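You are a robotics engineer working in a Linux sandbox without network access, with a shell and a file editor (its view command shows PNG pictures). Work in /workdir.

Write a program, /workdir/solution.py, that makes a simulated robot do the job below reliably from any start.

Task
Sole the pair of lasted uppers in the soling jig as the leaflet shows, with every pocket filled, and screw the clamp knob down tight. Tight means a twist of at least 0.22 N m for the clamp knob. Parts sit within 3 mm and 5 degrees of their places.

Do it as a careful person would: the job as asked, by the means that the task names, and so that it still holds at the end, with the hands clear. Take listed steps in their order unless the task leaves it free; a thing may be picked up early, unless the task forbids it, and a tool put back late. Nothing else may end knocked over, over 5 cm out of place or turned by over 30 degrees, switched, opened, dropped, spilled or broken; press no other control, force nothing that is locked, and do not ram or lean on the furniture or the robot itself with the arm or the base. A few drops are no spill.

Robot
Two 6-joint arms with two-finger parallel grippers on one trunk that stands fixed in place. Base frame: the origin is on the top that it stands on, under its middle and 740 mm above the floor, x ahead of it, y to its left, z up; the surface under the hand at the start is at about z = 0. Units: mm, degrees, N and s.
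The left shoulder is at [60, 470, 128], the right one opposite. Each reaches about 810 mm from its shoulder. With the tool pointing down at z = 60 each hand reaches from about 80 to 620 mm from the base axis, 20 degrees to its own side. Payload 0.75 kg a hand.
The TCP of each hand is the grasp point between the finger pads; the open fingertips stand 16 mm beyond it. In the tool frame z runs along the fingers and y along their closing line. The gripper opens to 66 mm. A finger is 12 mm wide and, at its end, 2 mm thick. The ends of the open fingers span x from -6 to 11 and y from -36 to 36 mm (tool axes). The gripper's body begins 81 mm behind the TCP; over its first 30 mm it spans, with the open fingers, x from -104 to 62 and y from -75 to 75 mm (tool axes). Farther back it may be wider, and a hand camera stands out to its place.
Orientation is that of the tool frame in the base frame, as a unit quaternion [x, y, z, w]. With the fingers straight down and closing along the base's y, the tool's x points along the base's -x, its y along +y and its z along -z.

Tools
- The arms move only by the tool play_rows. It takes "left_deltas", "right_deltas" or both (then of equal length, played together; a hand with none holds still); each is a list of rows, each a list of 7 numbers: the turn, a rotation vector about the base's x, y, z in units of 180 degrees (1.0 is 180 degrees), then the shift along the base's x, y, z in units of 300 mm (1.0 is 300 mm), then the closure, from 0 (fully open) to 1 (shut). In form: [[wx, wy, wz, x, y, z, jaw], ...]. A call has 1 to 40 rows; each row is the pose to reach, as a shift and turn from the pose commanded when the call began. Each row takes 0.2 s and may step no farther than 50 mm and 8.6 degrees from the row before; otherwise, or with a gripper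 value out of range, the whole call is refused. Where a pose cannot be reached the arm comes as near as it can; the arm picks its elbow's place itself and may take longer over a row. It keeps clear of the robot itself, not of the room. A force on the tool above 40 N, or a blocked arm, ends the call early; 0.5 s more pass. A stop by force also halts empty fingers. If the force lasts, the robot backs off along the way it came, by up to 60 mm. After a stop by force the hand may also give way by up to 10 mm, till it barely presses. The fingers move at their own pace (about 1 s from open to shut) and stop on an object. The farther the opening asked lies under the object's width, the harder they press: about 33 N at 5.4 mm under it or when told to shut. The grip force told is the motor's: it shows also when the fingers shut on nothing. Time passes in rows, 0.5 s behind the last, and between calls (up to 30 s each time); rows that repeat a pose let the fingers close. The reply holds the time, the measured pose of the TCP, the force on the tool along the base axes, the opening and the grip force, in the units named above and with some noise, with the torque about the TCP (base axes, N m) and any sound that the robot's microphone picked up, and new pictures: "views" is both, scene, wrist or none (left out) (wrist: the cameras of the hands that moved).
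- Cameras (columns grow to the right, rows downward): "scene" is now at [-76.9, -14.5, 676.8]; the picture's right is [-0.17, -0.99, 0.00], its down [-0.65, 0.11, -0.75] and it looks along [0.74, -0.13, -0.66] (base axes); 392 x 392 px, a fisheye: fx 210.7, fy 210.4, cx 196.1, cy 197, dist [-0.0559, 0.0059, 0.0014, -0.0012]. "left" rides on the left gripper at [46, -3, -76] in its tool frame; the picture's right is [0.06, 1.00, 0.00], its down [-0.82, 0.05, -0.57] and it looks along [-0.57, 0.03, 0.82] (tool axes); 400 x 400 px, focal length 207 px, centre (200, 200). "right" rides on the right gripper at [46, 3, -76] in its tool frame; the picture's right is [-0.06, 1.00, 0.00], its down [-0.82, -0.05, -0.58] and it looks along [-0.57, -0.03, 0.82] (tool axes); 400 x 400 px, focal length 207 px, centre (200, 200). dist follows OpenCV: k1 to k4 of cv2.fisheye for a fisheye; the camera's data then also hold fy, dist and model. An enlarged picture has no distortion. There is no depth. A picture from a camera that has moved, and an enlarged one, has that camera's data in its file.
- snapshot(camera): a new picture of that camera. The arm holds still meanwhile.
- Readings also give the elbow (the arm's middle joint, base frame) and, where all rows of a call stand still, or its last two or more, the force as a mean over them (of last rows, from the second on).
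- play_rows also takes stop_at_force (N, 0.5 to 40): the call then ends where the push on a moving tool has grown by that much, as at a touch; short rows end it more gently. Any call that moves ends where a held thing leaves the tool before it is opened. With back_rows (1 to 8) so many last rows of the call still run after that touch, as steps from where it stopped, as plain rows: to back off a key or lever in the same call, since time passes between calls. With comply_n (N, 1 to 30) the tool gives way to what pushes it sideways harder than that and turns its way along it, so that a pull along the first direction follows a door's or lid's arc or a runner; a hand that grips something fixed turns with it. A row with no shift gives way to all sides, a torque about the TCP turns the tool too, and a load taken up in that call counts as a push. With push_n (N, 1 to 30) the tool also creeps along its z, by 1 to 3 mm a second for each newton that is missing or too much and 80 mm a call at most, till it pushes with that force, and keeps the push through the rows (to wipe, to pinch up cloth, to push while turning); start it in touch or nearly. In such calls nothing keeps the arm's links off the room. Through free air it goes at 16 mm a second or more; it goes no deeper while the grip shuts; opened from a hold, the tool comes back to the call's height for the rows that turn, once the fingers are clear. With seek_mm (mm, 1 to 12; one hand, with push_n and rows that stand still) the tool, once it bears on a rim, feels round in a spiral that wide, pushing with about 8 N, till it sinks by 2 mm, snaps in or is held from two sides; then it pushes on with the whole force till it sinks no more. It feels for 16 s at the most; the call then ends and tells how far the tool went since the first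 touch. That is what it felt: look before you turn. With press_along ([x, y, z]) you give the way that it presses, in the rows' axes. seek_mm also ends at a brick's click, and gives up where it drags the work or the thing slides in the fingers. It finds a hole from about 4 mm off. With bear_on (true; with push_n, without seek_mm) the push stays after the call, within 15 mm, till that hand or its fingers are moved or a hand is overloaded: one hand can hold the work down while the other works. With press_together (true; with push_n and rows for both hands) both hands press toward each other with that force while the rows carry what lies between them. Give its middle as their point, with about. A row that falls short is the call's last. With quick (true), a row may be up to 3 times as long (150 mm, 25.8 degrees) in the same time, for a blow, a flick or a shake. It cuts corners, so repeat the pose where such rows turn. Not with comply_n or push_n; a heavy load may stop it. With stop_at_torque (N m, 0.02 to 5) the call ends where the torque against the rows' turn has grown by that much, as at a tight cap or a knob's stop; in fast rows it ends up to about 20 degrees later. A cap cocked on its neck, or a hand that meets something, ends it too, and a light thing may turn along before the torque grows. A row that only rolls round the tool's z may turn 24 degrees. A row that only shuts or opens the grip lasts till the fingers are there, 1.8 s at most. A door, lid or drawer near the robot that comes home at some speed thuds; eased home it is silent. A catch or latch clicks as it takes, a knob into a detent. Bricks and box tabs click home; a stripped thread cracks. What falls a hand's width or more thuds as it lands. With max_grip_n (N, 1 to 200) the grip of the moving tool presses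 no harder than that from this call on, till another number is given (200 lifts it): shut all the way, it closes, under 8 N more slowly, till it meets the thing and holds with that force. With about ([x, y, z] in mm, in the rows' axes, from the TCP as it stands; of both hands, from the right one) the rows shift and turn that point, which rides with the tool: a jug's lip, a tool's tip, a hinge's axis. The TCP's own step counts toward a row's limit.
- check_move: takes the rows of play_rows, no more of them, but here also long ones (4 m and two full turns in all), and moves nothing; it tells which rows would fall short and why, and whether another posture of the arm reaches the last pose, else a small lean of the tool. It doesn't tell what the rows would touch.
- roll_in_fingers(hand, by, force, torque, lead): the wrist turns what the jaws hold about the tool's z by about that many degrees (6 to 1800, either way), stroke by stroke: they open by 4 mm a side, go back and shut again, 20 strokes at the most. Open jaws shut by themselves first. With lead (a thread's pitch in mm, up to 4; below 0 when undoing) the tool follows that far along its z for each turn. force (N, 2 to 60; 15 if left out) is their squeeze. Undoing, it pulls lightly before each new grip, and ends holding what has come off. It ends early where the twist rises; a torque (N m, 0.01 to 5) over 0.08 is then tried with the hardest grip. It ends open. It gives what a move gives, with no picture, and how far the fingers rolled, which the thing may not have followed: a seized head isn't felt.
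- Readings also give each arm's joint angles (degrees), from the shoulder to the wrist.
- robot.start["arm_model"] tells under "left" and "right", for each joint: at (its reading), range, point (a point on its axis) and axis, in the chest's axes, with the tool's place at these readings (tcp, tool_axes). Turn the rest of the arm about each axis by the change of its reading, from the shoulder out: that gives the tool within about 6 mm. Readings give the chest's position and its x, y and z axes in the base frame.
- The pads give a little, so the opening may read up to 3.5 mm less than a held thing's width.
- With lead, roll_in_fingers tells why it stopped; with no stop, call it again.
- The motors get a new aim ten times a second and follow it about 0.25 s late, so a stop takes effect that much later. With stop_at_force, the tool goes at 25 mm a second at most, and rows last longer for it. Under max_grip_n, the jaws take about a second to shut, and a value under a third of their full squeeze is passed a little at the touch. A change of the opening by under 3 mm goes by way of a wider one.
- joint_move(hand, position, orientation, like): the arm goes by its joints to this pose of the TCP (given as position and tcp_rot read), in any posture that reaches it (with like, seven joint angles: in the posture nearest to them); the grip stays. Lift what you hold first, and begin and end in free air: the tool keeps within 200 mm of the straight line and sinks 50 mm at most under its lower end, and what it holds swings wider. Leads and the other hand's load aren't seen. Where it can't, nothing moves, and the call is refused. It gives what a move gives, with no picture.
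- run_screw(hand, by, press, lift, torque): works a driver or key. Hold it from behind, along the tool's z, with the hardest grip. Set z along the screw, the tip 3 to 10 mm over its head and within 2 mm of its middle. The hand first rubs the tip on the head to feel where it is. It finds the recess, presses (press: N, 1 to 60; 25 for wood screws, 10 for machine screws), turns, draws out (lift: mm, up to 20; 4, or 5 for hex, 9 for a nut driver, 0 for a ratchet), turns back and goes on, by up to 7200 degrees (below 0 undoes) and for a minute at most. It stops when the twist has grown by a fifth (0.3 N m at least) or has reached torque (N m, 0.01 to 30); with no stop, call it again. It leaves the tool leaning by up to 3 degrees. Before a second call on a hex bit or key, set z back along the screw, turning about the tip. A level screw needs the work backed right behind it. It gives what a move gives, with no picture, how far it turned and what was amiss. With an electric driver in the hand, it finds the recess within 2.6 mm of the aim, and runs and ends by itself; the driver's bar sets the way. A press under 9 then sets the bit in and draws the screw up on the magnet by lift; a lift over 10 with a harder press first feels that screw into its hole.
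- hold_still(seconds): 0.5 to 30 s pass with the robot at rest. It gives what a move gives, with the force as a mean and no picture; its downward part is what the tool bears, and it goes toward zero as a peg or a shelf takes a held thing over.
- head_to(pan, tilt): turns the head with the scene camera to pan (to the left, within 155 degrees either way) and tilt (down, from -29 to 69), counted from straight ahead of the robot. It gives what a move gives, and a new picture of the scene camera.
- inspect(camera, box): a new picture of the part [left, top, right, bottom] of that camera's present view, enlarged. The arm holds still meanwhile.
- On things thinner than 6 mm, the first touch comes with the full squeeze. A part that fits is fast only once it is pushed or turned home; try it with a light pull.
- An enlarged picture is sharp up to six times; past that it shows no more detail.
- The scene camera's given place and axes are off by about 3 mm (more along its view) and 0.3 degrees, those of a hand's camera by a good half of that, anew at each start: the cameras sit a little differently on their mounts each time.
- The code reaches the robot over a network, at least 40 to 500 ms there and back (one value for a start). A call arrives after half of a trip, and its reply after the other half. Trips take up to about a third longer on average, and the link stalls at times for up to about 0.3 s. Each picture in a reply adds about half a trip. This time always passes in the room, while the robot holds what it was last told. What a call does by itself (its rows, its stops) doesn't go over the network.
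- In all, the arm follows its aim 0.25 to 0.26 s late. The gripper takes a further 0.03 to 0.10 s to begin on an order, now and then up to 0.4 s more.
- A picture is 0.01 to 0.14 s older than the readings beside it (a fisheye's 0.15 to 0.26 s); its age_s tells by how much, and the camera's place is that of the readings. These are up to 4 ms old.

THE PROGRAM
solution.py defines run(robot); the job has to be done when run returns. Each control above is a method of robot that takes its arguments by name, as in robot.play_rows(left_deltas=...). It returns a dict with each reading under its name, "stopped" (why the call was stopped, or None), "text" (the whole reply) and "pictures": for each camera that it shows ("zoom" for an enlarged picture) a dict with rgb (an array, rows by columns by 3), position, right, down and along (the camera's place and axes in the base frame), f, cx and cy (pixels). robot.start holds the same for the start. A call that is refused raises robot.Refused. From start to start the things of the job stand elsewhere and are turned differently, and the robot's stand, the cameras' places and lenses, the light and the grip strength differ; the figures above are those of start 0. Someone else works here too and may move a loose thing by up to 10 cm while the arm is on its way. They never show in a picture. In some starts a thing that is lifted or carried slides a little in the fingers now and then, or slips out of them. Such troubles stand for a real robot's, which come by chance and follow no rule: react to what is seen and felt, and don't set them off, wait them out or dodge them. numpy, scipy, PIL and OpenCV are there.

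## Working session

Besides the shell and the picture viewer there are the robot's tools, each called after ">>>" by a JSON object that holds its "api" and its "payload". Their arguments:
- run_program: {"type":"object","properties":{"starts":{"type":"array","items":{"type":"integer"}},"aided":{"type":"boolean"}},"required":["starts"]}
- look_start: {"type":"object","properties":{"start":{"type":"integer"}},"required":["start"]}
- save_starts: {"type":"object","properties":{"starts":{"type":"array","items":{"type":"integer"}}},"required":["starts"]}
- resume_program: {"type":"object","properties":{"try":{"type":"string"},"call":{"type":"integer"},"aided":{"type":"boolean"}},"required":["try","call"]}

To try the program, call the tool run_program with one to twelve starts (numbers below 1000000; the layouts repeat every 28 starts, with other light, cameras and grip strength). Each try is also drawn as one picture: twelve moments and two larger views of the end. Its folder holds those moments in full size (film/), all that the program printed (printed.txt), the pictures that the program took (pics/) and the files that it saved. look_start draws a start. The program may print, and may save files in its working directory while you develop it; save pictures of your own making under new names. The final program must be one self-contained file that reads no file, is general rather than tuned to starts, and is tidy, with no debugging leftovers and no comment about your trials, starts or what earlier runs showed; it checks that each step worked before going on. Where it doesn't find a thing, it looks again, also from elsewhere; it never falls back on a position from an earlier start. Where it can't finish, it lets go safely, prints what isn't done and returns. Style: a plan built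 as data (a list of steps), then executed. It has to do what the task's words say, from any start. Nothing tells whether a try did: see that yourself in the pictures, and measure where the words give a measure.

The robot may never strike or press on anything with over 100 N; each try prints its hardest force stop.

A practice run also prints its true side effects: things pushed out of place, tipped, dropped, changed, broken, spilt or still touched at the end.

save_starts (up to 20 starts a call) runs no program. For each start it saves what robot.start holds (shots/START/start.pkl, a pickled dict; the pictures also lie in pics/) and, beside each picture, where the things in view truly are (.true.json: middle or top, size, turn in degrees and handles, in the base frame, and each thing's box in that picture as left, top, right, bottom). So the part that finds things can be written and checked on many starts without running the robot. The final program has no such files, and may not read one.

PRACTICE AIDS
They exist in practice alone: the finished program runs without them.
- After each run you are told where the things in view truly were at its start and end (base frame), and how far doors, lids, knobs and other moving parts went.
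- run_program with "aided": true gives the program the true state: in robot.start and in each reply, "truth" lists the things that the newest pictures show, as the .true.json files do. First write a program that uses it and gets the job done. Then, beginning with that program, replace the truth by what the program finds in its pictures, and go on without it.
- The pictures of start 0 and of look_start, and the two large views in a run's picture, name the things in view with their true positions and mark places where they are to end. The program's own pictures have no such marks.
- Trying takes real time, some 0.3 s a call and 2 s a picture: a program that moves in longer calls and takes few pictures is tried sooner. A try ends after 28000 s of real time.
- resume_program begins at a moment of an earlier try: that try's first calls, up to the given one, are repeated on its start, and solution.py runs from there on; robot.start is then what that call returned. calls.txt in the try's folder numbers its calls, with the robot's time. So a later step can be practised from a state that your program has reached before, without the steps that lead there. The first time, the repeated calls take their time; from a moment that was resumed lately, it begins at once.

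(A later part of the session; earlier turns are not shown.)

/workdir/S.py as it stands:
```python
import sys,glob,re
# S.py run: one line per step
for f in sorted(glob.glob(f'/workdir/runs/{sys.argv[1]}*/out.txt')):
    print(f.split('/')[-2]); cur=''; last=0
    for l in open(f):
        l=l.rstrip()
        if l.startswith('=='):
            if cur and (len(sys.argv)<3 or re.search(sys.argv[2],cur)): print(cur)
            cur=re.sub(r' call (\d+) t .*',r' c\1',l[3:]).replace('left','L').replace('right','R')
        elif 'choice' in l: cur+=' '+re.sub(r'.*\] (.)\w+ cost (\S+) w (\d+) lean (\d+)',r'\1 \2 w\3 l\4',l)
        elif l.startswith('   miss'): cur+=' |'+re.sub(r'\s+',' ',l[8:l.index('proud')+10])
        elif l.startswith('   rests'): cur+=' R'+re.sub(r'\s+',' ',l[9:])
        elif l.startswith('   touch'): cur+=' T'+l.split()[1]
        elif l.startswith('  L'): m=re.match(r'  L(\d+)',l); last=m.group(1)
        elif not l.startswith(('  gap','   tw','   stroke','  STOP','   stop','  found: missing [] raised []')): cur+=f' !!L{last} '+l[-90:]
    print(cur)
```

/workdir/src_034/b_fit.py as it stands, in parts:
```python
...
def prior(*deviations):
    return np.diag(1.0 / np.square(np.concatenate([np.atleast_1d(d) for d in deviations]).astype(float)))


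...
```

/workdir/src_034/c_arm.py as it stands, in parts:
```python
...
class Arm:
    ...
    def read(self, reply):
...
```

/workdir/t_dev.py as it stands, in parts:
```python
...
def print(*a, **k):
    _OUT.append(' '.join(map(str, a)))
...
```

>>> {"api": "run_program", "payload": {"starts": [1,10,19,2,3,4,6,8,11,13,16,14]}}

```text
start 1: the program ran to its end; ended at 1751 s after 691 calls; force stops 0; side effects: none; picture: runs/034_start1/film.png
truly, at the start (base frame, mm): left outsole middle [437.0, 174.0, 5.0], turned 0.0 degrees; left midsole middle [450.0, 265.0, 11.0], turned 6.0 degrees; lasted left upper middle [526.0, 411.0, 41.0], turned -76.0 degrees; cushion pad middle [509.0, 118.0, 5.0], turned 97.0 degrees; heel light middle [199.0, 309.0, 5.0], turned -7.0 degrees; arch shank middle [328.0, 321.0, 5.0], turned 180.0 degrees; press cap middle [162.0, 135.0, 9.0], turned 4.0 degrees; right outsole middle [375.0, -211.0, 5.0], turned -16.0 degrees; right midsole middle [455.0, -340.0, 11.0], turned -9.0 degrees; lasted right upper middle [383.0, -440.0, 41.0], turned 10.0 degrees; cushion pad middle [298.0, -350.0, 5.0], turned -120.0 degrees; cushion pad middle [327.0, -309.0, 5.0], turned -79.0 degrees; heel light middle [150.0, -381.0, 5.0], turned 67.0 degrees; arch shank middle [695.0, -295.0, 5.0], turned -70.0 degrees; press cap middle [296.0, 254.0, 9.0], turned -125.0 degrees; press bar middle [560.0, -499.0, 6.0], turned -175.0 degrees
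truly, at the end (base frame, mm): left outsole middle [412.0, 41.0, 16.0], turned 0.0 degrees; left midsole middle [412.0, 41.0, 27.0], turned 0.0 degrees; lasted left upper middle [411.0, 41.0, 73.0], turned 0.0 degrees; press cap middle [369.0, -81.0, 115.0], turned -179.0 degrees; right midsole middle [413.0, -80.0, 27.0], turned 0.0 degrees; lasted right upper middle [413.0, -80.0, 73.0], turned 0.0 degrees; press cap middle [368.0, 42.0, 116.0], turned 0.0 degrees; press bar middle [369.0, -20.0, 131.0], turned -90.0 degrees; clamp knob middle [368.0, -20.0, 146.0], turned -80.0 degrees
left arch shank: the arch shank is not where it should be
right arch shank: the arch shank is not where it should be
right arch shank: the arch shank is not where it should be
right arch shank: no grip fitted the arch shank where it lay
right heel pad: the cushion pad is not where it should be
END calls 691 t 1751.2 real 2784

start 10: the program ran to its end; ended at 1713 s after 835 calls; force stops 0; side effects: none; picture: runs/034_start10/film.png
truly, at the start (base frame, mm): left outsole middle [343.0, 159.0, 5.0], turned 1.0 degrees; left midsole middle [266.0, 308.0, 11.0], turned 180.0 degrees; lasted left upper middle [411.0, 448.0, 41.0], turned 68.0 degrees; cushion pad middle [226.0, 436.0, 5.0], turned -9.0 degrees; heel light middle [193.0, 42.0, 5.0], turned -170.0 degrees; press cap middle [157.0, 188.0, 9.0], turned -144.0 degrees; right outsole middle [292.0, -214.0, 5.0], turned 171.0 degrees; right midsole middle [556.0, -372.0, 11.0], turned 71.0 degrees; lasted right upper middle [277.0, -498.0, 41.0], turned -86.0 degrees; cushion pad middle [247.0, -381.0, 5.0], turned 90.0 degrees; cushion pad middle [150.0, -372.0, 5.0], turned -63.0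 degrees; arch shank middle [109.0, -357.0, 5.0], turned 92.0 degrees; press cap middle [53.0, -327.0, 9.0], turned -147.0 degrees; press bar middle [398.0, -447.0, 6.0], turned 109.0 degrees; clamp knob middle [138.0, 116.0, 9.0], turned -62.0 degrees; soling leaflet middle [547.0, -18.0, 133.0], turned -91.0 degrees
truly, at the end (base frame, mm): left outsole middle [312.0, 40.0, 16.0], turned 0.0 degrees; left midsole middle [313.0, 40.0, 27.0], turned 0.0 degrees; lasted left upper middle [312.0, 39.0, 73.0], turned 0.0 degrees; press cap middle [269.0, 41.0, 116.0], turned -180.0 degrees; right midsole middle [314.0, -81.0, 27.0], turned 0.0 degrees; lasted right upper middle [313.0, -81.0, 73.0], turned 0.0 degrees; press cap middle [270.0, -82.0, 115.0], turned -178.0 degrees; press bar middle [269.0, -20.0, 131.0], turned -89.0 degrees; clamp knob middle [269.0, -20.0, 146.0], turned -4.0 degrees; left cavity frame middle [338.0, -839.0, 14.0], turned -90.0 degrees
left outsole: the left outsole is not where it should be
left heel pad: the cushion pad has swung in the fingers
left outer pad: the cushion pad has swung in the fingers
left outer pad: the cushion pad has swung in the fingers
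left upper: the lasted left upper is not down in its place
END calls 835 t 1712.5 real 2842

start 19: the program ran to its end; ended at 1995 s after 739 calls; force stops 1, the hardest at 45 N; side effects: none; picture: runs/034_start19/film.png
truly, at the start (base frame, mm): left outsole middle [451.0, 165.0, 5.0], turned -7.0 degrees; left midsole middle [617.0, 295.0, 11.0], turned 20.0 degrees; lasted left upper middle [443.0, 443.0, 41.0], turned 98.0 degrees; cushion pad middle [303.0, 169.0, 5.0], turned -71.0 degrees; heel light middle [236.0, -1.0, 5.0], turned 30.0 degrees; arch shank middle [340.0, 466.0, 5.0], turned -133.0 degrees; press cap middle [93.0, 179.0, 9.0], turned 110.0 degrees; right outsole middle [436.0, -216.0, 5.0], turned 0.0 degrees; right midsole middle [660.0, -447.0, 11.0], turned 74.0 degrees; lasted right upper middle [447.0, -321.0, 41.0], turned 8.0 degrees; cushion pad middle [435.0, -154.0, 5.0], turned 133.0 degrees; cushion pad middle [207.0, -259.0, 5.0], turned 52.0 degrees; arch shank middle [367.0, -157.0, 5.0], turned -17.0 degrees; press cap middle [258.0, -322.0, 9.0], turned -101.0 degrees; press bar middle [507.0, -523.0, 6.0], turned -131.0 degrees; clamp knob middle [231.0, 155.0, 9.0], turned -29.0 degrees
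truly, at the end (base frame, mm): left outsole middle [412.0, 40.0, 16.0], turned 0.0 degrees; left midsole middle [413.0, 40.0, 27.0], turned 0.0 degrees; lasted left upper middle [413.0, 39.0, 73.0], turned 0.0 degrees; press cap middle [369.0, 40.0, 116.0], turned 1.0 degrees; right outsole middle [412.0, -81.0, 16.0], turned 0.0 degrees; right midsole middle [413.0, -80.0, 27.0], turned 0.0 degrees; lasted right upper middle [413.0, -80.0, 73.0], turned 0.0 degrees; press cap middle [369.0, -81.0, 115.0], turned 1.0 degrees; press bar middle [369.0, -20.0, 131.0], turned -89.0 degrees; clamp knob middle [368.0, -20.0, 146.0], turned -178.0 degrees
rt
left outer pad: the cushion pad has swung in the fingers
left outer pad: the cushion pad has swung in the fingers
right outer pad: the cushion pad has swung in the fingers
checking the clamp: the knob and the bar do not sit right
checking the clamp: the knob and the bar do not sit right
checking the clamp: the knob and the bar do not sit right
checking the clamp: the knob and the bar do not sit right
checking the clamp: the knob and the bar do not sit right
checking the clamp: the knob and the bar do not sit right
checking the clamp: the knob and the bar do not sit right
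checking the clamp: the knob and the bar do not sit right
Not done: checking the clamp
END calls 739 t 1994.5 real 2974

start 2: the program ran to its end; ended at 1406 s after 585 calls; force stops 0; side effects: none; picture: runs/034_start2/film.png
truly, at the start (base frame, mm): left outsole middle [357.0, 174.0, 5.0], turned -10.0 degrees; left midsole middle [524.0, 284.0, 11.0], turned -8.0 degrees; lasted left upper middle [535.0, 419.0, 41.0], turned 123.0 degrees; cushion pad middle [183.0, 222.0, 5.0], turned -51.0 degrees; cushion pad middle [391.0, 409.0, 5.0], turned 59.0 degrees; heel light middle [196.0, 339.0, 5.0], turned -18.0 degrees; arch shank middle [316.0, 310.0, 5.0], turned 154.0 degrees; press cap middle [133.0, 100.0, 9.0], turned 84.0 degrees; right outsole middle [437.0, -202.0, 5.0], turned 7.0 degrees; right midsole middle [620.0, -347.0, 11.0], turned -136.0 degrees; lasted right upper middle [448.0, -307.0, 41.0], turned -173.0 degrees; cushion pad middle [280.0, 24.0, 5.0], turned 161.0 degrees; cushion pad middle [246.0, -314.0, 5.0], turned -111.0 degrees; arch shank middle [311.0, -249.0, 5.0], turned -56.0 degrees; press cap middle [213.0, 115.0, 9.0], turned 135.0 degrees; press bar middle [436.0, -510.0, 6.0], turned -11.0 degrees
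truly, at the end (base frame, mm): left midsole middle [411.0, 40.0, 27.0], turned 0.0 degrees; lasted left upper middle [411.0, 40.0, 73.0], turned 0.0 degrees; press cap middle [370.0, -80.0, 115.0], turned 1.0 degrees; right outsole middle [412.0, -80.0, 16.0], turned 0.0 degrees; right midsole middle [413.0, -80.0, 27.0], turned 0.0 degrees; lasted right upper middle [413.0, -79.0, 73.0], turned -1.0 degrees; press cap middle [367.0, 41.0, 116.0], turned 0.0 degrees; press bar middle [369.0, -20.0, 131.0], turned -90.0 degrees; clamp knob middle [369.0, -20.0, 146.0], turned -135.0 degrees
right outer pad: the move ended early: the arm fell short
right inner pad: the move ended early: the arm fell short
END calls 585 t 1406.0 real 2351

start 3: the program ran to its end; ended at 1558 s after 550 calls; force stops 0; side effects: none; picture: runs/034_start3/film.png
truly, at the start (base frame, mm): left outsole middle [418.0, 160.0, 5.0], turned 174.0 degrees; left midsole middle [552.0, 296.0, 11.0], turned 150.0 degrees; lasted left upper middle [437.0, 443.0, 41.0], turned -11.0 degrees; cushion pad middle [185.0, 79.0, 5.0], turned 48.0 degrees; cushion pad middle [259.0, 430.0, 5.0], turned -128.0 degrees; heel light middle [275.0, 129.0, 5.0], turned 158.0 degrees; arch shank middle [252.0, 13.0, 5.0], turned -132.0 degrees; press cap middle [329.0, 248.0, 9.0], turned -133.0 degrees; right outsole middle [361.0, -235.0, 5.0], turned 22.0 degrees; right midsole middle [505.0, -372.0, 11.0], turned 2.0 degrees; lasted right upper middle [89.0, -291.0, 41.0], turned 177.0 degrees; cushion pad middle [491.0, -218.0, 5.0], turned -96.0 degrees; cushion pad middle [187.0, -129.0, 5.0], turned 74.0 degrees; heel light middle [284.0, -455.0, 5.0], turned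 89.0 degrees; press cap middle [371.0, -411.0, 9.0], turned -28.0 degrees; press bar middle [662.0, -330.0, 6.0], turned -89.0 degrees
truly, at the end (base frame, mm): left outsole middle [412.0, 40.0, 16.0], turned 0.0 degrees; left midsole middle [412.0, 40.0, 27.0], turned 0.0 degrees; lasted left upper middle [412.0, 40.0, 73.0], turned 0.0 degrees; press cap middle [368.0, 41.0, 116.0], turned -180.0 degrees; right midsole middle [413.0, -80.0, 27.0], turned 0.0 degrees; lasted right upper middle [413.0, -79.0, 73.0], turned 0.0 degrees; press cap middle [370.0, -80.0, 115.0], turned -179.0 degrees; press bar middle [369.0, -20.0, 131.0], turned -89.0 degrees; clamp knob middle [369.0, -20.0, 146.0], turned 18.0 degrees
press bar: the fingers did not close on the press bar
END calls 550 t 1557.8 real 2566

start 4: the program ran to its end; ended at 1682 s after 585 calls; force stops 0; side effects: none; picture: runs/034_start4/film.png
truly, at the start (base frame, mm): left outsole middle [305.0, 215.0, 5.0], turned 3.0 degrees; left midsole middle [518.0, 320.0, 11.0], turned 7.0 degrees; lasted left upper middle [441.0, 485.0, 41.0], turned 55.0 degrees; cushion pad middle [271.0, 333.0, 5.0], turned 1.0 degrees; cushion pad middle [206.0, 151.0, 5.0], turned 17.0 degrees; heel light middle [206.0, 419.0, 5.0], turned -94.0 degrees; arch shank middle [260.0, 398.0, 5.0], turned 26.0 degrees; press cap middle [192.0, -54.0, 9.0], turned 90.0 degrees; right outsole middle [345.0, -178.0, 5.0], turned 0.0 degrees; right midsole middle [361.0, -289.0, 11.0], turned 5.0 degrees; lasted right upper middle [315.0, -445.0, 41.0], turned -66.0 degrees; cushion pad middle [194.0, 1.0, 5.0], turned -75.0 degrees; cushion pad middle [348.0, -115.0, 5.0], turned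 154.0 degrees; press cap middle [215.0, -140.0, 9.0], turned -149.0 degrees; press bar middle [609.0, -279.0, 6.0], turned 89.0 degrees; clamp knob middle [130.0, 339.0, 9.0], turned -82.0 degrees
truly, at the end (base frame, mm): left outsole middle [363.0, 90.0, 16.0], turned 0.0 degrees; left midsole middle [363.0, 90.0, 27.0], turned 0.0 degrees; lasted left upper middle [363.0, 89.0, 73.0], turned 0.0 degrees; cushion pad middle [308.0, 91.0, 26.0], turned -13.0 degrees; press cap middle [319.0, 90.0, 115.0], turned -180.0 degrees; right midsole middle [362.0, -31.0, 27.0], turned 0.0 degrees; lasted right upper middle [361.0, -31.0, 73.0], turned -1.0 degrees; press cap middle [317.0, -32.0, 116.0], turned -1.0 degrees; press bar middle [318.0, 31.0, 130.0], turned 90.0 degrees; clamp knob middle [319.0, 30.0, 145.0], turned -20.0 degrees; left cavity frame middle [388.0, -789.0, 14.0], turned -90.0 degrees
left outsole: the move ended early: stopped in row 4 (left hand): the held thing left the tool; the commanded pose is now the measured one
right arch shank: the arch shank has swung in the fingers
END calls 585 t 1681.3 real 2669

start 6: the program ran to its end; ended at 1708 s after 616 calls; force stops 0; side effects: none; picture: runs/034_start6/film.png
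truly, at the start (base frame, mm): left outsole middle [442.0, 165.0, 5.0], turned 6.0 degrees; left midsole middle [569.0, 321.0, 11.0], turned -75.0 degrees; lasted left upper middle [279.0, 453.0, 41.0], turned 140.0 degrees; cushion pad middle [477.0, 242.0, 5.0], turned 165.0 degrees; cushion pad middle [250.0, -2.0, 5.0], turned -168.0 degrees; cushion pad middle [405.0, 242.0, 5.0], turned 37.0 degrees; heel light middle [364.0, 275.0, 5.0], turned -159.0 degrees; arch shank middle [423.0, 484.0, 5.0], turned -24.0 degrees; press cap middle [231.0, 272.0, 9.0], turned 103.0 degrees; right outsole middle [431.0, -220.0, 5.0], turned -6.0 degrees; right midsole middle [444.0, -309.0, 11.0], turned -1.0 degrees; lasted right upper middle [482.0, -509.0, 41.0], turned 35.0 degrees; cushion pad middle [348.0, -400.0, 5.0], turned 130.0 degrees; heel light middle [230.0, -456.0, 5.0], turned -170.0 degrees; arch shank middle [169.0, -336.0, 5.0], turned -163.0 degrees; press cap middle [296.0, -303.0, 9.0], turned -65.0 degrees
truly, at the end (base frame, mm): left outsole middle [413.0, 40.0, 16.0], turned 0.0 degrees; left midsole middle [413.0, 40.0, 27.0], turned 1.0 degrees; lasted left upper middle [413.0, 39.0, 73.0], turned 1.0 degrees; press cap middle [370.0, 40.0, 116.0], turned 0.0 degrees; right midsole middle [412.0, -80.0, 27.0], turned 0.0 degrees; lasted right upper middle [412.0, -79.0, 73.0], turned 0.0 degrees; press cap middle [368.0, -80.0, 115.0], turned 1.0 degrees; press bar middle [369.0, -20.0, 131.0], turned -90.0 degrees; clamp knob middle [368.0, -20.0, 146.0], turned -90.0 degrees
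left arch shank: the arch shank is not where it should be
right heel pad: the cushion pad is not where it should be
END calls 616 t 1708.3 real 2789

start 8: the program ran to its end; ended at 1562 s after 601 calls; force stops 0; side effects: none; picture: runs/034_start8/film.png
truly, at the start (base frame, mm): left outsole middle [427.0, 170.0, 5.0], turned 1.0 degrees; left midsole middle [550.0, 259.0, 11.0], turned -2.0 degrees; lasted left upper middle [478.0, 364.0, 41.0], turned -11.0 degrees; cushion pad middle [218.0, 266.0, 5.0], turned 71.0 degrees; cushion pad middle [294.0, 477.0, 5.0], turned 60.0 degrees; heel light middle [398.0, 445.0, 5.0], turned -96.0 degrees; arch shank middle [134.0, 279.0, 5.0], turned -172.0 degrees; press cap middle [156.0, 83.0, 9.0], turned -51.0 degrees; right outsole middle [432.0, -242.0, 5.0], turned -5.0 degrees; right midsole middle [511.0, -452.0, 11.0], turned -90.0 degrees; lasted right upper middle [274.0, -463.0, 41.0], turned -66.0 degrees; cushion pad middle [237.0, -160.0, 5.0], turned -33.0 degrees; cushion pad middle [207.0, -261.0, 5.0], turned 78.0 degrees; cushion pad middle [283.0, -194.0, 5.0], turned 123.0 degrees; arch shank middle [263.0, -85.0, 5.0], turned -27.0 degrees; press cap middle [262.0, 115.0, 9.0], turned 176.0 degrees
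truly, at the end (base frame, mm): left midsole middle [412.0, 40.0, 27.0], turned 0.0 degrees; lasted left upper middle [411.0, 39.0, 73.0], turned 0.0 degrees; cushion pad middle [452.0, 27.0, 27.0], turned -66.0 degrees; press cap middle [369.0, -81.0, 115.0], turned -178.0 degrees; right outsole middle [413.0, -80.0, 16.0], turned 0.0 degrees; right midsole middle [413.0, -80.0, 27.0], turned 0.0 degrees; lasted right upper middle [412.0, -80.0, 73.0], turned 0.0 degrees; press cap middle [367.0, 40.0, 116.0], turned 180.0 degrees; press bar middle [369.0, -21.0, 131.0], turned -90.0 degrees; clamp knob middle [368.0, -20.0, 146.0], turned -147.0 degrees
left outer pad: the cushion pad does not go into its place
END calls 601 t 1562.0 real 2728

start 11: the program ran to its end; ended at 1431 s after 529 calls; force stops 0; side effects: none; picture: runs/034_start11/film.png
truly, at the start (base frame, mm): left outsole middle [396.0, 86.0, 5.0], turned 180.0 degrees; left midsole middle [494.0, 204.0, 11.0], turned 168.0 degrees; lasted left upper middle [287.0, 230.0, 41.0], turned -100.0 degrees; cushion pad middle [302.0, 428.0, 5.0], turned -166.0 degrees; heel light middle [233.0, -27.0, 5.0], turned 132.0 degrees; arch shank middle [81.0, 201.0, 5.0], turned 92.0 degrees; press cap middle [52.0, 107.0, 9.0], turned 26.0 degrees; right outsole middle [381.0, -243.0, 5.0], turned 1.0 degrees; right midsole middle [354.0, -344.0, 11.0], turned 4.0 degrees; lasted right upper middle [459.0, -521.0, 41.0], turned 108.0 degrees; cushion pad middle [257.0, -407.0, 5.0], turned 5.0 degrees; cushion pad middle [237.0, -292.0, 5.0], turned -72.0 degrees; heel light middle [25.0, -305.0, 5.0], turned -88.0 degrees; arch shank middle [48.0, -199.0, 5.0], turned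 139.0 degrees; press cap middle [260.0, -475.0, 9.0], turned 24.0 degrees; press bar middle [591.0, -434.0, 6.0], turned -39.0 degrees
truly, at the end (base frame, mm): left midsole middle [362.0, -10.0, 27.0], turned 0.0 degrees; lasted left upper middle [362.0, -10.0, 73.0], turned 0.0 degrees; cushion pad middle [309.0, -9.0, 26.0], turned -66.0 degrees; cushion pad middle [403.0, -1.0, 26.0], turned 30.0 degrees; press cap middle [318.0, -8.0, 115.0], turned 1.0 degrees; right outsole middle [363.0, -130.0, 16.0], turned 0.0 degrees; right midsole middle [363.0, -130.0, 27.0], turned 0.0 degrees; lasted right upper middle [363.0, -129.0, 73.0], turned 0.0 degrees; press bar middle [318.0, -70.0, 131.0], turned 91.0 degrees; clamp knob middle [319.0, -70.0, 145.0], turned 101.0 degrees
END calls 529 t 1431.0 real 2494

start 13: the program ran to its end; ended at 1970 s after 879 calls; force stops 0; side effects: none; picture: runs/034_start13/film.png
truly, at the start (base frame, mm): left outsole middle [441.0, 166.0, 5.0], turned -6.0 degrees; left midsole middle [145.0, 333.0, 11.0], turned -150.0 degrees; lasted left upper middle [610.0, 380.0, 41.0], turned 90.0 degrees; cushion pad middle [237.0, 96.0, 5.0], turned 78.0 degrees; cushion pad middle [323.0, 190.0, 5.0], turned -132.0 degrees; heel light middle [550.0, 381.0, 5.0], turned 66.0 degrees; arch shank middle [374.0, 332.0, 5.0], turned 152.0 degrees; press cap middle [220.0, -59.0, 9.0], turned 5.0 degrees; right outsole middle [629.0, -354.0, 5.0], turned 112.0 degrees; right midsole middle [431.0, -285.0, 11.0], turned 2.0 degrees; lasted right upper middle [490.0, -456.0, 41.0], turned 69.0 degrees; cushion pad middle [219.0, -256.0, 5.0], turned -173.0 degrees; cushion pad middle [378.0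, -405.0, 5.0], turned -149.0 degrees; cushion pad middle [405.0, -448.0, 5.0], turned 98.0 degrees; arch shank middle [118.0, -181.0, 5.0], turned -113.0 degrees; press cap middle [272.0, -199.0, 9.0], turned -54.0 degrees
truly, at the end (base frame, mm): left midsole middle [413.0, 40.0, 27.0], turned 0.0 degrees; lasted left upper middle [412.0, 40.0, 73.0], turned 0.0 degrees; press cap middle [369.0, 40.0, 115.0], turned 0.0 degrees; right outsole middle [413.0, -80.0, 16.0], turned 0.0 degrees; right midsole middle [413.0, -80.0, 27.0], turned 0.0 degrees; lasted right upper middle [413.0, -79.0, 73.0], turned 0.0 degrees; press bar middle [368.0, -20.0, 131.0], turned 91.0 degrees; clamp knob middle [369.0, -20.0, 145.0], turned 65.0 degrees
left midsole: the move ended early: the arm fell short
left arch shank: the arch shank is not where it should be
left inner pad: the cushion pad does not go into its place
left upper: the move ended early: stopped in row 9 (left hand): the held thing left the tool; the commanded pose is now the measured one
END calls 879 t 1970.2 real 2935

start 16: the program ran to its end; ended at 1386 s after 560 calls; force stops 0; side effects: none; picture: runs/034_start16/film.png
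truly, at the start (base frame, mm): left outsole middle [369.0, 214.0, 5.0], turned -1.0 degrees; left midsole middle [529.0, 328.0, 11.0], turned 87.0 degrees; lasted left upper middle [244.0, 507.0, 41.0], turned -171.0 degrees; heel light middle [257.0, 313.0, 5.0], turned 98.0 degrees; arch shank middle [266.0, 399.0, 5.0], turned 149.0 degrees; press cap middle [237.0, 203.0, 9.0], turned 83.0 degrees; right outsole middle [339.0, -169.0, 5.0], turned -4.0 degrees; right midsole middle [400.0, -293.0, 11.0], turned 16.0 degrees; lasted right upper middle [314.0, -422.0, 41.0], turned 20.0 degrees; cushion pad middle [220.0, -36.0, 5.0], turned 123.0 degrees; arch shank middle [191.0, -351.0, 5.0], turned 47.0 degrees; press cap middle [65.0, -217.0, 9.0], turned -94.0 degrees; press bar middle [592.0, -327.0, 6.0], turned 112.0 degrees; clamp knob middle [107.0, 179.0, 9.0], turned 56.0 degrees; soling leaflet middle [589.0, 4.0, 133.0], turned -91.0 degrees
truly, at the end (base frame, mm): left outsole middle [362.0, 91.0, 16.0], turned 0.0 degrees; left midsole middle [361.0, 90.0, 27.0], turned 0.0 degrees; lasted left upper middle [360.0, 90.0, 73.0], turned 0.0 degrees; cushion pad middle [307.0, 92.0, 27.0], turned 176.0 degrees; heel light middle [333.0, 92.0, 27.0], turned -1.0 degrees; press cap middle [316.0, 92.0, 116.0], turned -1.0 degrees; right midsole middle [363.0, -30.0, 27.0], turned 0.0 degrees; lasted right upper middle [362.0, -29.0, 73.0], turned 0.0 degrees; press cap middle [319.0, -30.0, 115.0], turned 0.0 degrees; press bar middle [319.0, 30.0, 131.0], turned -90.0 degrees; clamp knob middle [318.0, 30.0, 146.0], turned -137.0 degrees; left cavity frame middle [388.0, -789.0, 14.0], turned -90.0 degrees
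left heel light: the heel light is not where it should be
END calls 560 t 1385.5 real 2342

start 14: the program ran to its end; ended at 1718 s after 622 calls; force stops 0; side effects: none; picture: runs/034_start14/film.png
truly, at the start (base frame, mm): left outsole middle [264.0, 153.0, 5.0], turned 167.0 degrees; left midsole middle [471.0, 277.0, 11.0], turned -21.0 degrees; lasted left upper middle [203.0, 326.0, 41.0], turned 179.0 degrees; cushion pad middle [273.0, 48.0, 5.0], turned 29.0 degrees; cushion pad middle [312.0, 467.0, 5.0], turned 56.0 degrees; cushion pad middle [313.0, 236.0, 5.0], turned 140.0 degrees; heel light middle [140.0, 180.0, 5.0], turned -89.0 degrees; arch shank middle [396.0, 185.0, 5.0], turned -175.0 degrees; press cap middle [324.0, 350.0, 9.0], turned 104.0 degrees; right outsole middle [344.0, -217.0, 5.0], turned -1.0 degrees; right midsole middle [417.0, -313.0, 11.0], turned -1.0 degrees; lasted right upper middle [183.0, -317.0, 41.0], turned 158.0 degrees; cushion pad middle [551.0, -258.0, 5.0], turned -165.0 degrees; cushion pad middle [389.0, -474.0, 5.0], turned -33.0 degrees; cushion pad middle [412.0, -157.0, 5.0], turned 29.0 degrees; heel light middle [571.0, -478.0, 5.0], turned 26.0 degrees
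truly, at the end (base frame, mm): left midsole middle [413.0, 40.0, 27.0], turned 0.0 degrees; lasted left upper middle [413.0, 39.0, 73.0], turned 0.0 degrees; press cap middle [369.0, 40.0, 116.0], turned 1.0 degrees; right outsole middle [413.0, -81.0, 16.0], turned 0.0 degrees; right midsole middle [414.0, -81.0, 27.0], turned 0.0 degrees; lasted right upper middle [413.0, -80.0, 73.0], turned 0.0 degrees; press cap middle [370.0, -81.0, 115.0], turned -179.0 degrees; press bar middle [369.0, -20.0, 131.0], turned -89.0 degrees; clamp knob middle [368.0, -20.0, 146.0], turned 0.0 degrees
left outer pad: the cushion pad does not go into its place
right heel pad: the cushion pad is not where it should be
right heel pad: the cushion pad is not where it should be
END calls 622 t 1718.0 real 2683
```

```bash
cd /workdir; python S.py 034 '!!L' | grep -v "^tightening\|^checking" | cut -c1-520 | head -90
```

```text
034_start1
finding the things c0 !!L0   found: missing ['arch shank 5'] raised []
L arch shank c110 l 2.8 w34 l6 !!L39 left arch shank: the arch shank is not where it should be !!L39   found: missing ['arch shank 5'] raised []
L arch shank c126 !!L43   examined arch shank 4 [383.4 286.    0. ] 5 tilt 0.0 [1.   1.   0.1  0.05 0.05 1.  ] l 2.8 w34 l0 |[-0.6 -1.1 9.5 0.2 -0.2 0.5] proud 1.7  |[-0.7 -0.7 9.1 0.1 0. 0.1] proud 1.3  |[-1.3 -0.9 9.9 -0.2 -0.2 -0. ] proud 1.7  |[ 0.5 0. 7.2 0.3 -0.3 0.2] proud -0.8 T-1.1
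R arch shank c164 !!L59 right arch shank: the arch shank is not where it should be !!L59   found: missing ['arch shank 5'] raised []
R arch shank c178 !!L63 right arch shank: the arch shank is not where it should be !!L63   found: missing ['arch shank 5'] raised []
R arch shank c191 !!L65 right arch shank: no grip fitted the arch shank where it lay
R arch shank c207 !!L68   examined arch shank 5 [ 602.  -292.5    0. ] 94 tilt 0.0 [1.   1.   0.1  0.05 0.05 1.  ] r 11.3 w14 l20 |[ 0.5 0.6 6.6 0.6 -0.2 0.2] proud 1.0  T0.2
R heel pad c357 r 4.4 w18 l6 !!L163 right heel pad: the cushion pad is not where it should be
L upper c445 !!L197 ined lasted left upper 14 [515.  452.9   0. ] -76 tilt 0.0 [1.   1.   0.1  0.05 0.05 1.  ] l 2.5 w18 l0 |[ 0.6 -3.1 5.4 -1.5 -0. 0.4] proud 6.1  |[ 1.3 2. 0.1 0.2 -0.4 -0.1] proud 0.6  R[ 0.7 0.7 0.1 -1.8 -0.8 1. ] 1.7
R upper c477 !!L222 d lasted right upper 15 [ 341.  -446.6    0. ] 10 tilt 0.0 [1.   1.   0.1  0.05 0.05 1.  ] r 2.4 w18 l0 |[ 0.8 -0.4 -0.4 0.2 0.1 0.1] proud -0.3 R[ 0.3 0.2 -0.3 1.4 0.3 -0.2] 0.3
034_start10
L outsole c30 l 2.7 w56 l6 !!L14 left outsole: the left outsole is not where it should be
L outsole c44 !!L17   examined left outsole 0 [340.2 212.7   0. ] -4 tilt 0.0 [1.   1.   0.1  0.05 0.05 1.  ] l 2.7 w56 l0 |[ 0.1 -0.3 0. -0.3 -0.1 -0.2] proud 0.3  R[ 0.1 -0.2 0.1 0.2 -0.3 -0.3] 0.5
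L heel pad c273 l 4.5 w18 l0 |[-0.4 -0.5 6.7 -0.5 0.1 -0.2] proud 3.2  |[-1.5 0.2 5.6 -0.2 0.2 -0.2] proud 1.9  !!L99 left heel pad: the cushion pad has swung in the fingers
L outer pad c336 l 4.1 w18 l0 |[ 0.2 -0.3 5.7 -0.2 0.1 0.1] proud 3.2  !!L129 left outer pad: the cushion pad has swung in the fingers
L outer pad c366 l 4.2 w18 l0 |[ 0. -0.3 6.2 -0.1 -0.1 0.1] proud 2.8  !!L138 left outer pad: the cushion pad has swung in the fingers
L upper c502 l 2.3 w18 l0 |[ 0.9 0.1 1. -0.3 -1.3 0.3] proud 2.7  R[ 1. -0.1 1.7 -1.5 -1.8 0.5] 4.4 !!L201 left upper: the lasted left upper is not down in its place !!L201   found: missing [] raised [('lasted left upper 14', 264.0, 42.0, 32.0)]
L upper c530 !!L206 amined lasted left upper 14 [262.9  41.5  32.9] 1 tilt 2.0 [0.59 0.56 0.27 0.18 0.15 0.2 ] l 2.4 w18 l0 |[-0.4 -0.5 0.2 -0.2 -0.2 0.1] proud 0.5  R[-0.1 -0.4 0.6 -0.3 -0.6 -0.2] 1.5
034_start11
034_start13
L midsole c70 l 6.1 w56 l28 RELAY !!L30 can: row 2 (row 2: the arm would meet the robot's body; short by 4.0 mm and 0.0 degrees)"] !!L30 left midsole: the move ended early: the arm fell short
L midsole c178 !!L33  examined left midsole 2 [147.2 330.3   0. ] -151 tilt 0.0 [1.   1.   0.1  0.05 0.05 1.  ] l 6.7 w56 l10 RELAY l 3.1 w56 l0 |[-0.6 -0.6 0. -0.2 -0.1 -0.1] proud 0.2  R[-0.5 -0.2 0.2 -0.1 -0.1 -0.2] 0.5
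L arch shank c357 l 2.8 w34 l6 !!L57 left arch shank: the arch shank is not where it should be
L arch shank c371 !!L60   examined arch shank 4 [282.1 334.5   0. ] 152 tilt 0.0 [1.   1.   0.1  0.05 0.05 1.  ] l 2.9 w34 l0 |[1. 0.3 5.9 0.2 0.1 0.1] proud -0.7 T-1.5
L inner pad c498 l 4.3 w18 l6 |[-1.7 -0.2 8.3 0.2 0.8 -0.2] proud 3.4  |[ 0.8 -2.3 7.8 -0.4 0.2 -0.2] proud 3.0  |[-0.6 -0. 7.4 -0.2 0.5 -0. ] proud 2.9  |[ 1.3 -0.6 7.7 -0.3 -0.1 0.2] proud 3.4  |[-1.6 0.2 9.3 -0.3 0.4 0. ] proud 5.4  |[ 0.8 -0.8 6.1 -0.3 0. 0.2] proud 2.0  |[-0.9 0.8 9.1 -0.1 0.3 -0.1] proud 5.2  |[-0.3 -0.8 8. -0.4 0.1 0. ] proud 4.0  !!L169 left inner pad: the cushion pad does not go into its place
L upper c629 l 3.6 w18 l6 !!L223 ow 9 (left hand): the held thing left the tool; the commanded pose is now the measured one
L upper c649 !!L226 mined lasted left upper 14 [564.7 334.2   0. ] 86 tilt 0.0 [1.   1.   0.1  0.05 0.05 1.  ] l 2.7 w18 l0 |[ 5.9 0.6 2.8 -0.4 -1.9 0.1] proud 5.4  |[ 1.3 0.7 0.3 -0.2 -0.1 0.2] proud 0.4  R[ 1.1 0.3 0.5 -0.5 -0.1 0.3] 0.9
034_start14
L outer pad c207 l 4.8 w18 l0 |[-2.3 0.4 8.7 0.1 0.1 -0. ] proud 3.4  |[ 1.6 -0.3 7.8 -0.1 -0.1 0. ] proud 2.5  |[-3.1 0. 8.8 -0.1 0.3 -0.2] proud 3.8  |[ 0.9 -1.3 7.6 -0.4 -0.1 -0.1] proud 2.6  |[-1.6 0.6 8.7 -0.5 0.3 -0.1] proud 3.8  |[ 0.9 -1. 8.3 -0.2 0.2 0.2] proud 3.1  |[-2.2 -0.1 8.4 -0.5 0.2 -0. ] proud 3.5  |[-1.3 -1.5 8.3 -0.8 0.3 0.1] proud 3.1  !!L132 left outer pad: the cushion pad does not go into its place
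R heel pad c302 r 4.3 w18 l6 !!L162 right heel pad: the cushion pad is not where it should be
R heel pad c329 r 4.5 w18 l6 !!L173 right heel pad: the cushion pad is not where it should be
034_start16
L heel light c153 l 3.7 w18 l12 !!L52 left heel light: the heel light is not where it should be
L heel light c167 !!L57   examined heel light 6 [344.4 270.2   0. ] 103 tilt 0.0 [1.   1.   0.1  0.05 0.05 1.  ] l 3.6 w18 l12 |[ 1.4 -0.1 5.5 -0.2 -0. -0.1] proud -0.2 T-1.2
034_start19
R arch shank c128 r 8.7 w34 l12 !!L55 right arch shank: the fingers did not close on the arch shank
R arch shank c149 !!L58  examined arch shank 5 [ 365.7 -152.8    0. ] 165 tilt 0.0 [1.   1.   0.1  0.05 0.05 1.  ] r 7.9 w34 l6 !!L60 at 45 N (the readings are from after the stop); the commanded pose is now the measured one
R arch shank c176 !!L63  examined arch shank 5 [ 382.3 -158.     0. ] 166 tilt 0.0 [1.   1.   0.1  0.05 0.05 1.  ] r 4.1 w34 l6 |[-0.2 0.8 3.7 0.1 0. 0. ] proud 0.1  T-0.9
L heel pad c245 l 4.8 w18 l6 !!L97 an: row 3 (row 3: the arm would meet the robot's body; short by 17.0 mm and 0.0 degrees)"] !!L97 left heel pad: the move ended early: the arm fell short
L heel pad c260 !!L97   examined cushion pad 9 [120.5 349.2   0. ] 5 tilt 0.0 [1.   1.   0.1  0.05 0.05 1.  ] l 5.1 w18 l12 |[ 1.3 1.3 5.3 0.1 0.1 -0.2] proud 0.5  T-0.2
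L outer pad c280 l 4.6 w18 l0 |[-0.1 0.2 5.3 0.2 0.2 0.1] proud 1.7  !!L115 left outer pad: the cushion pad has swung in the fingers
L outer pad c306 l 4.7 w18 l0 |[ 0.8 0.2 4.7 0.4 -0. -0.2] proud 0.3  !!L126 left outer pad: the cushion pad has swung in the fingers
R outer pad c392 r 4.4 w18 l0 |[ 0.5 0. 3.1 -0.3 0.2 -0.2] proud -1.3 !!L168 right outer pad: the cushion pad has swung in the fingers
034_start2
R outer pad c290 r 5.8 w18 l12 !!L108 can: row 1 (row 1: the arm would meet the robot's body; short by 3.0 mm and 1.0 degrees)"] !!L108 right outer pad: the move ended early: the arm fell short
R outer pad c308 !!L108  examined cushion pad 13 [ 177.3 -419.5    0. ] 1 tilt 0.0 [1.   1.   0.1  0.05 0.05 1.  ] r 4.7 w18 l0 |[ 1.8 -0.1 4.3 -0.2 -0.1 -0.2] proud -1.8 T-2.6
R inner pad c336 r 4.8 w18 l12 !!L117 can: row 2 (row 2: the arm would meet the robot's body; short by 7.0 mm and 0.0 degrees)"] !!L117 right inner pad: the move ended early: the arm fell short
R inner pad c356 !!L117  examined cushion pad 13 [ 177.4 -419.6    0. ] 0 tilt 0.0 [1.   1.   0.1  0.05 0.05 1.  ] r 5.5 w18 l20 |[-0.8 0.5 5.8 0.3 0.1 -0.5] proud -0.4 T-1.2
L upper c381 !!L133 ined lasted left upper 14 [573.2 439.2   0. ] 132 tilt 0.0 [1.   1.   0.1  0.05 0.05 1.  ] l 2.7 w18 l0 |[-1.1 0.9 0.8 0.5 -0.3 0.4] proud 1.2  R[-0.3 0.1 1.1 -0.6 -0.6 0.2] 2.1
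034_start3
press bar c379 r 8.6 w28 l15 RELAY !!L160 press bar: the fingers did not close on the press bar
press bar c396 !!L165   examined press bar 18 [ 686.7 -323.2    0. ] 91 tilt 0.0 [1.   1.   0.1  0.05 0.05 1.  ] r 9.8 w28 l16 RELAY r 3.1 w28 l6 |[-0.2 -0.4 3.1 0.8 0.3 0.1] proud 3.6  R[ 0.6 -0.2 2. 0.4 1.9 -0.1] 4.6
034_start4
L outsole c30 l 2.6 w56 l6 !!L12 ow 4 (left hand): the held thing left the tool; the commanded pose is now the measured one
L outsole c49 !!L17   examined left outsole 0 [304.6 215.    0. ] 3 tilt 0.0 [1.   1.   0.1  0.05 0.05 1.  ] l 2.6 w56 l6 |[ 0.5 -0.6 -0.6 -0.2 -0.2 -0.2] proud -0.3 R[ 0.1 -0.7 -0.4 0.1 -0.3 -0.2] -0.0
R arch shank c153 r 2.9 w34 l0 |[ 0.3 1.2 4.8 0.1 -0. 0.2] proud -0.3 !!L57 right arch shank: the arch shank has swung in the fingers
034_start6
L arch shank c101 l 2.8 w34 l0 !!L38 left arch shank: the arch shank is not where it should be
L arch shank c115 !!L41   examined arch shank 4 [427.3 550.3   0. ] 154 tilt 0.0 [1.   1.   0.1  0.05 0.05 1.  ] l 3.0 w34 l6 |[ 1. 0.4 3.3 -0.2 -0. -0.1] proud 0.3  T-0.9
R heel pad c260 r 4.2 w18 l6 |[-1.5 -1.1 8.3 -0. 0. 0.4] proud 3.4  |[-0.1 -0.2 8.5 -0.1 0.2 0.1] proud 3.1  |[-2. 0.5 9.1 0.3 0.5 -0.1] proud 4.0  !!L135 right heel pad: the cushion pad is not where it should be
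L upper c366 !!L187 ined lasted left upper 14 [309.  421.4   0. ] 140 tilt 0.0 [1.   1.   0.1  0.05 0.05 1.  ] l 2.5 w18 l0 |[ 0.6 1. 0.4 0.1 -0.4 1. ] proud 0.9  R[ 0.2 -0.2 0.6 0.1 -0.5 0.1] 1.3
R upper c392 !!L206 d lasted right upper 15 [ 445.5 -534.3    0. ] 35 tilt 0.0 [1.   1.   0.1  0.05 0.05 1.  ] r 2.4 w18 l0 |[ 0.5 -0.1 -0.2 -0.4 0. 0.1] proud -0.0 R[ 0.4 0.2 -0.8 1.4 0.3 -0.3] -0.0
034_start8
L outer pad c211 l 5.7 w18 l6 |[-1.5 0.1 6.6 -0.2 0.4 0.2] proud 4.1  |[ 1.7 -0.2 4.5 0.1 0. 0.1] proud 2.6  |[ 1.4 -0.7 4.7 -0.4 -0.1 -0.3] proud 3.5  |[-0.8 -0.8 5.7 -0.1 0.2 0.3] proud 4.6  |[ 2.3 -0.3 1.6 -0.4 -0.2 -0.2] proud 0.7  |[-1.4 -0.2 5.2 -0.4 0.5 -0.1] proud 4.6  |[ 2. -0.5 3.8 -0.3 -0.2 0.3] proud 3.3  |[-2.1 0.1 4.9 -0.3 0.4 -0. ] proud 4.7  !!L132 left outer pad: the cushion pad does not go into its place
```

```bash
cd /workdir && grep -h "tight \|^   bar" runs/034_start19/out.txt | tail -22; for s in 1 10 19 2 3 4 6 8 11 13 16 14; do echo -n "$s: "; grep "   tight " runs/034_start$s/out.txt | head -1 | tr '\n' ' '; grep "   stroke" runs/034_start$s/out.txt | awk '{s+=$2; l=$3} END{print NR, s, l}'; done; python S.py 034 'clamp knob' | grep -v "^checking" | cut -c1-300
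```

```text
   bar 0.2 [-41.7   0.8 125.3]
   bar 0.2 [-41.7   0.2 125.3]
   bar 0.2 [-41.8   0.3 125.3]
   bar 0.2 [-41.8   0.4 125.3]
   bar 0.2 [-42.    0.3 125.2]
   bar 0.2 [-42.    0.4 125.2]
   bar 0.2 [-42.2   0.5 125.2]
   bar 0.2 [-41.9   0.5 125.2]
   tight 140.6
   tight 140.9
   tight 140.7
   tight 140.8
   tight 140.8
   tight 140.9
   tight 141.0
   tight 141.0
1:    tight 140.1 9 2508 0.42
10:    tight 139.3 8 2236 0.42
19:    tight 140.6 8 2208 0.44
2:    tight 139.2 8 2204 0.42
3:    tight 139.4 8 2230 0.44
4:    tight 137.5 8 2241 0.45
6:    tight 140.1 8 2213 0.42
8:    tight 140.1 8 2212 0.42
11:    tight 137.3 8 2231 0.48
13:    tight 138.1 8 2205 0.42
16:    tight 137.2 8 2263 0.43
14:    tight 139.6 8 2242 0.47
034_start1
clamp knob c574 r 3.0 w36 l6 |[ 1.3 -0. 0.3 0.1 -0.7 -0.1] proud 0.6  R[-0. -0.3 0.3 0.1 0.5 0.1] 0.5
034_start10
clamp knob c723 l 2.6 w36 l6 |[-0.3 -0.4 1.6 -0.3 0.1 -0. ] proud 1.7  R[ 0.5 -0.3 -0.4 0.4 -1.5 -0.1] 0.1
034_start11
clamp knob c421 r 2.9 w36 l6 |[ 0.3 -0.1 0.3 0.3 0.1 0.1] proud 0.4  R[-0.1 0.1 -0.5 -0.1 1.1 -0.3] -0.2
034_start13
clamp knob c759 r 2.8 w36 l6 |[ 0.1 0.6 3.1 -0.3 0.3 -0.2] proud 3.2  R[ 0.3 0. 0.8 -0.2 -2.3 0. ] 1.5
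034_start14
clamp knob c504 r 2.9 w36 l6 |[ 0.8 0.1 1.3 0.2 -0.9 -0.1] proud 1.6  R[-0.2 -0.1 0.6 0.3 0.1 0.1] 0.7
034_start16
clamp knob c443 l 2.6 w36 l6 |[ 0.5 -0.2 0.7 -0.1 -0.9 0.3] proud 1.0  R[-0.1 -0. 0.6 -0.1 1. -0.2] 0.9
034_start19
clamp knob c555 l 3.7 w36 l12 |[ 0.2 -0.1 1.7 0.2 0.8 -0.2] proud 2.0  R[-0.4 0. 2.2 -0.1 -0.5 0.1] 2.3
034_start2
clamp knob c479 r 2.9 w36 l6 |[ 0.8 0.2 1.2 0.3 -0.8 0.1] proud 1.4  R[ 0. -0.1 0.2 -0.2 0. 0. ] 0.2
034_start3
clamp knob c435 l 3.6 w36 l12 |[ 0.1 0. 4.2 -0.3 1.1 0.1] proud 4.5  |[-0.3 0.2 2. -0.1 0.7 0.4] proud 2.3  R[-0.1 0.1 2.8 -0.6 -0.9 -0.1] 3.2
034_start4
clamp knob c462 l 3.0 w36 l6 |[-0.3 0.1 0.6 -0.5 0.9 0.3] proud 0.9  R[-0.1 -0.2 -0.4 -0.2 -0.1 0.1] -0.4
034_start6
clamp knob c495 l 3.5 w36 l12 |[ 0.3 0. 6.7 -0.4 1.1 0. ] proud 7.1  |[ 3.7 -1.3 10.3 -0.9 1. -0. ] proud 10.7 |[-0.1 -0.1 6.9 -0.5 0.8 -0.2] proud 7.2  |[ 0.1 -0.3 6.7 -0.4 1.2 0. ] proud 7.2  |[-0. -0.4 3.8 -0.5 0.7 0. ] proud 4.0  R[-0.2 -0.3 2.8 0.6 -1.1 -0. ] 3.2
034_start8
clamp knob c487 r 3.2 w36 l6 |[-0. -0.3 3.8 0.7 0.4 -0.3] proud 4.0  |[-0.5 -0.3 3.3 0.6 0.6 -0.1] proud 3.6  R[-0.5 0.1 2.2 -0.5 -1.7 -0.2] 2.7
```

```bash
cd /workdir && cat > m_pad.py <<'E'
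import sys,glob,re,numpy as np
rows=[]
for run in sys.argv[2:]:
  for f in sorted(glob.glob(f'/workdir/runs/{run}*/out.txt')):
    for blk in open(f).read().split('\n== ')[1:]:
        name=blk.split(' call')[0]
        if sys.argv[1] not in name: continue
        g=re.findall(r'gap 0.0 -> (\S+) \S+ z (\S+)',blk); ch=re.findall(r'\] (\w+) cost \S+ w (\d+) lean (\d+)',blk)
        m=re.findall(r'miss \[(.*?)\] proud (\S+) stop (\S+) .*like (\S*)',blk)
        if not g or not m: continue
        ok='touch' in blk
        rows.append((f.split('/')[-2],name,ch[-1][0][0],int(ch[-1][2]),float(g[-1][0]),float(g[-1][1]),float(m[0][2]),len(m),ok,'swung' in blk))
d=np.array([(10-(r[5]-17.7))-r[6] for r in rows]); first=np.array([r[7]==1 and r[8] for r in rows]); prior=np.array([10-(r[5]-17.7) for r in rows]); bad=np.array([not r[8] for r in rows])
print(len(rows),'first try',first.mean().round(2),'trouble',bad.mean().round(3),'prior stop',prior.mean().round(2),prior.std().round(2),'d',d.mean().round(2),d.std().round(2))
for lo,hi in ((-9,-2),(-2,-1),(-1,0),(0,1),(1,2),(2,9)):
    k=(d>=lo)&(d<hi)
    if k.any(): print('prior-visual',lo,hi,k.sum(),first[k].mean().round(2),bad[k].mean().round(2))
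for lo,hi in ((-9,3.5),(3.5,4.5),(4.5,5.5),(5.5,6.5),(6.5,19)):
    k=(prior>=lo)&(prior<hi)
    if k.any(): print('prior',lo,hi,k.sum(),first[k].mean().round(2),bad[k].mean().round(2))
import collections
for key in (lambda r:r[1],lambda r:(r[2],r[3]),lambda r:r[0].split('start')[1]):
    c=collections.defaultdict(list)
    for r,a,b,e in zip(rows,first,bad,d): c[key(r)].append((a,b,e))
    print('; '.join(f'{k}: n{len(v)} {np.mean(v,0).round(2)}' for k,v in sorted(c.items())))
E
python m_pad.py pad 032 034; python m_pad.py shank 032 034 | head -12;  python m_pad.py light 032 034 | head -12
```

```text
153 first try 0.7 trouble 0.098 prior stop 5.88 1.12 d 1.0 1.32
prior-visual -9 -2 3 0.33 0.0
prior-visual -2 -1 7 0.57 0.14
prior-visual -1 0 19 0.89 0.0
prior-visual 0 1 50 0.84 0.02
prior-visual 1 2 39 0.51 0.23
prior-visual 2 9 35 0.66 0.11
prior -9 3.5 2 0.5 0.0
prior 3.5 4.5 13 0.92 0.08
prior 4.5 5.5 36 0.69 0.08
prior 5.5 6.5 54 0.63 0.17
prior 6.5 19 48 0.73 0.04
left heel pad: n24 [0.67 0.04 1.2 ]; left inner pad: n25 [0.76 0.08 1.96]; left outer pad: n32 [0.44 0.28 0.64]; right heel pad: n25 [0.72 0.08 0.74]; right inner pad: n23 [0.83 0.   1.04]; right outer pad: n24 [0.88 0.04 0.5 ]
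('l', 0): n25 [0.48 0.28 1.24]; ('l', 6): n47 [0.68 0.11 1.23]; ('l', 12): n7 [0.43 0.   1.4 ]; ('r', 0): n27 [0.93 0.04 0.33]; ('r', 6): n38 [0.76 0.05 0.73]; ('r', 12): n7 [0.57 0.   2.5 ]; ('r', 20): n2 [ 1.  0. -0.]
0: n7 [0.86 0.14 0.53]; 1: n12 [0.5  0.   0.75]; 10: n9 [0.33 0.33 1.42]; 11: n6 [0.83 0.   0.83]; 12: n6 [0.67 0.   1.43]; 13: n7 [0.71 0.14 1.39]; 14: n13 [0.77 0.08 0.64]; 15: n7 [0.43 0.14 0.41]; 16: n6 [0.83 0.   0.97]; 17: n6 [0.67 0.   0.97]; 18: n8 [0.75 0.25 0.41]; 19: n16 [0.75 0.25 1.72]; 2: n6 [1.   0.   1.35]; 3: n6 [0.83 0.   0.67]; 4: n6 [1.   0.   0.88]; 5: n6 [0.67 0.   1.7 ]; 6: n7 [0.57 0.14 0.93]; 7: n6 [ 0.67  0.   -0.25]; 8: n7 [0.71 0.14 2.03]; 9: n6 [0.67 0.   0.55]
50 first try 0.7 trouble 0.06 prior stop 5.88 1.27 d 0.38 0.89
prior-visual -2 -1 2 1.0 0.0
prior-visual -1 0 14 0.5 0.07
prior-visual 0 1 24 0.75 0.04
prior-visual 1 2 6 0.83 0.0
prior-visual 2 9 4 0.75 0.25
prior -9 3.5 2 1.0 0.0
prior 3.5 4.5 1 1.0 0.0
prior 4.5 5.5 14 0.71 0.07
prior 5.5 6.5 17 0.71 0.06
prior 6.5 19 16 0.62 0.06
left arch shank: n25 [0.52 0.04 0.46]; right arch shank: n25 [0.88 0.08 0.3 ]
47 first try 0.79 trouble 0.021 prior stop 5.53 1.65 d 0.24 1.97
prior-visual -9 -2 6 1.0 0.0
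prior-visual -2 -1 14 0.86 0.0
prior-visual -1 0 3 1.0 0.0
prior-visual 0 1 3 0.67 0.0
prior-visual 1 2 10 0.6 0.1
prior-visual 2 9 11 0.73 0.0
prior -9 3.5 3 1.0 0.0
prior 3.5 4.5 15 0.87 0.0
prior 4.5 5.5 8 1.0 0.0
prior 5.5 6.5 3 0.67 0.0
prior 6.5 19 18 0.61 0.06
```

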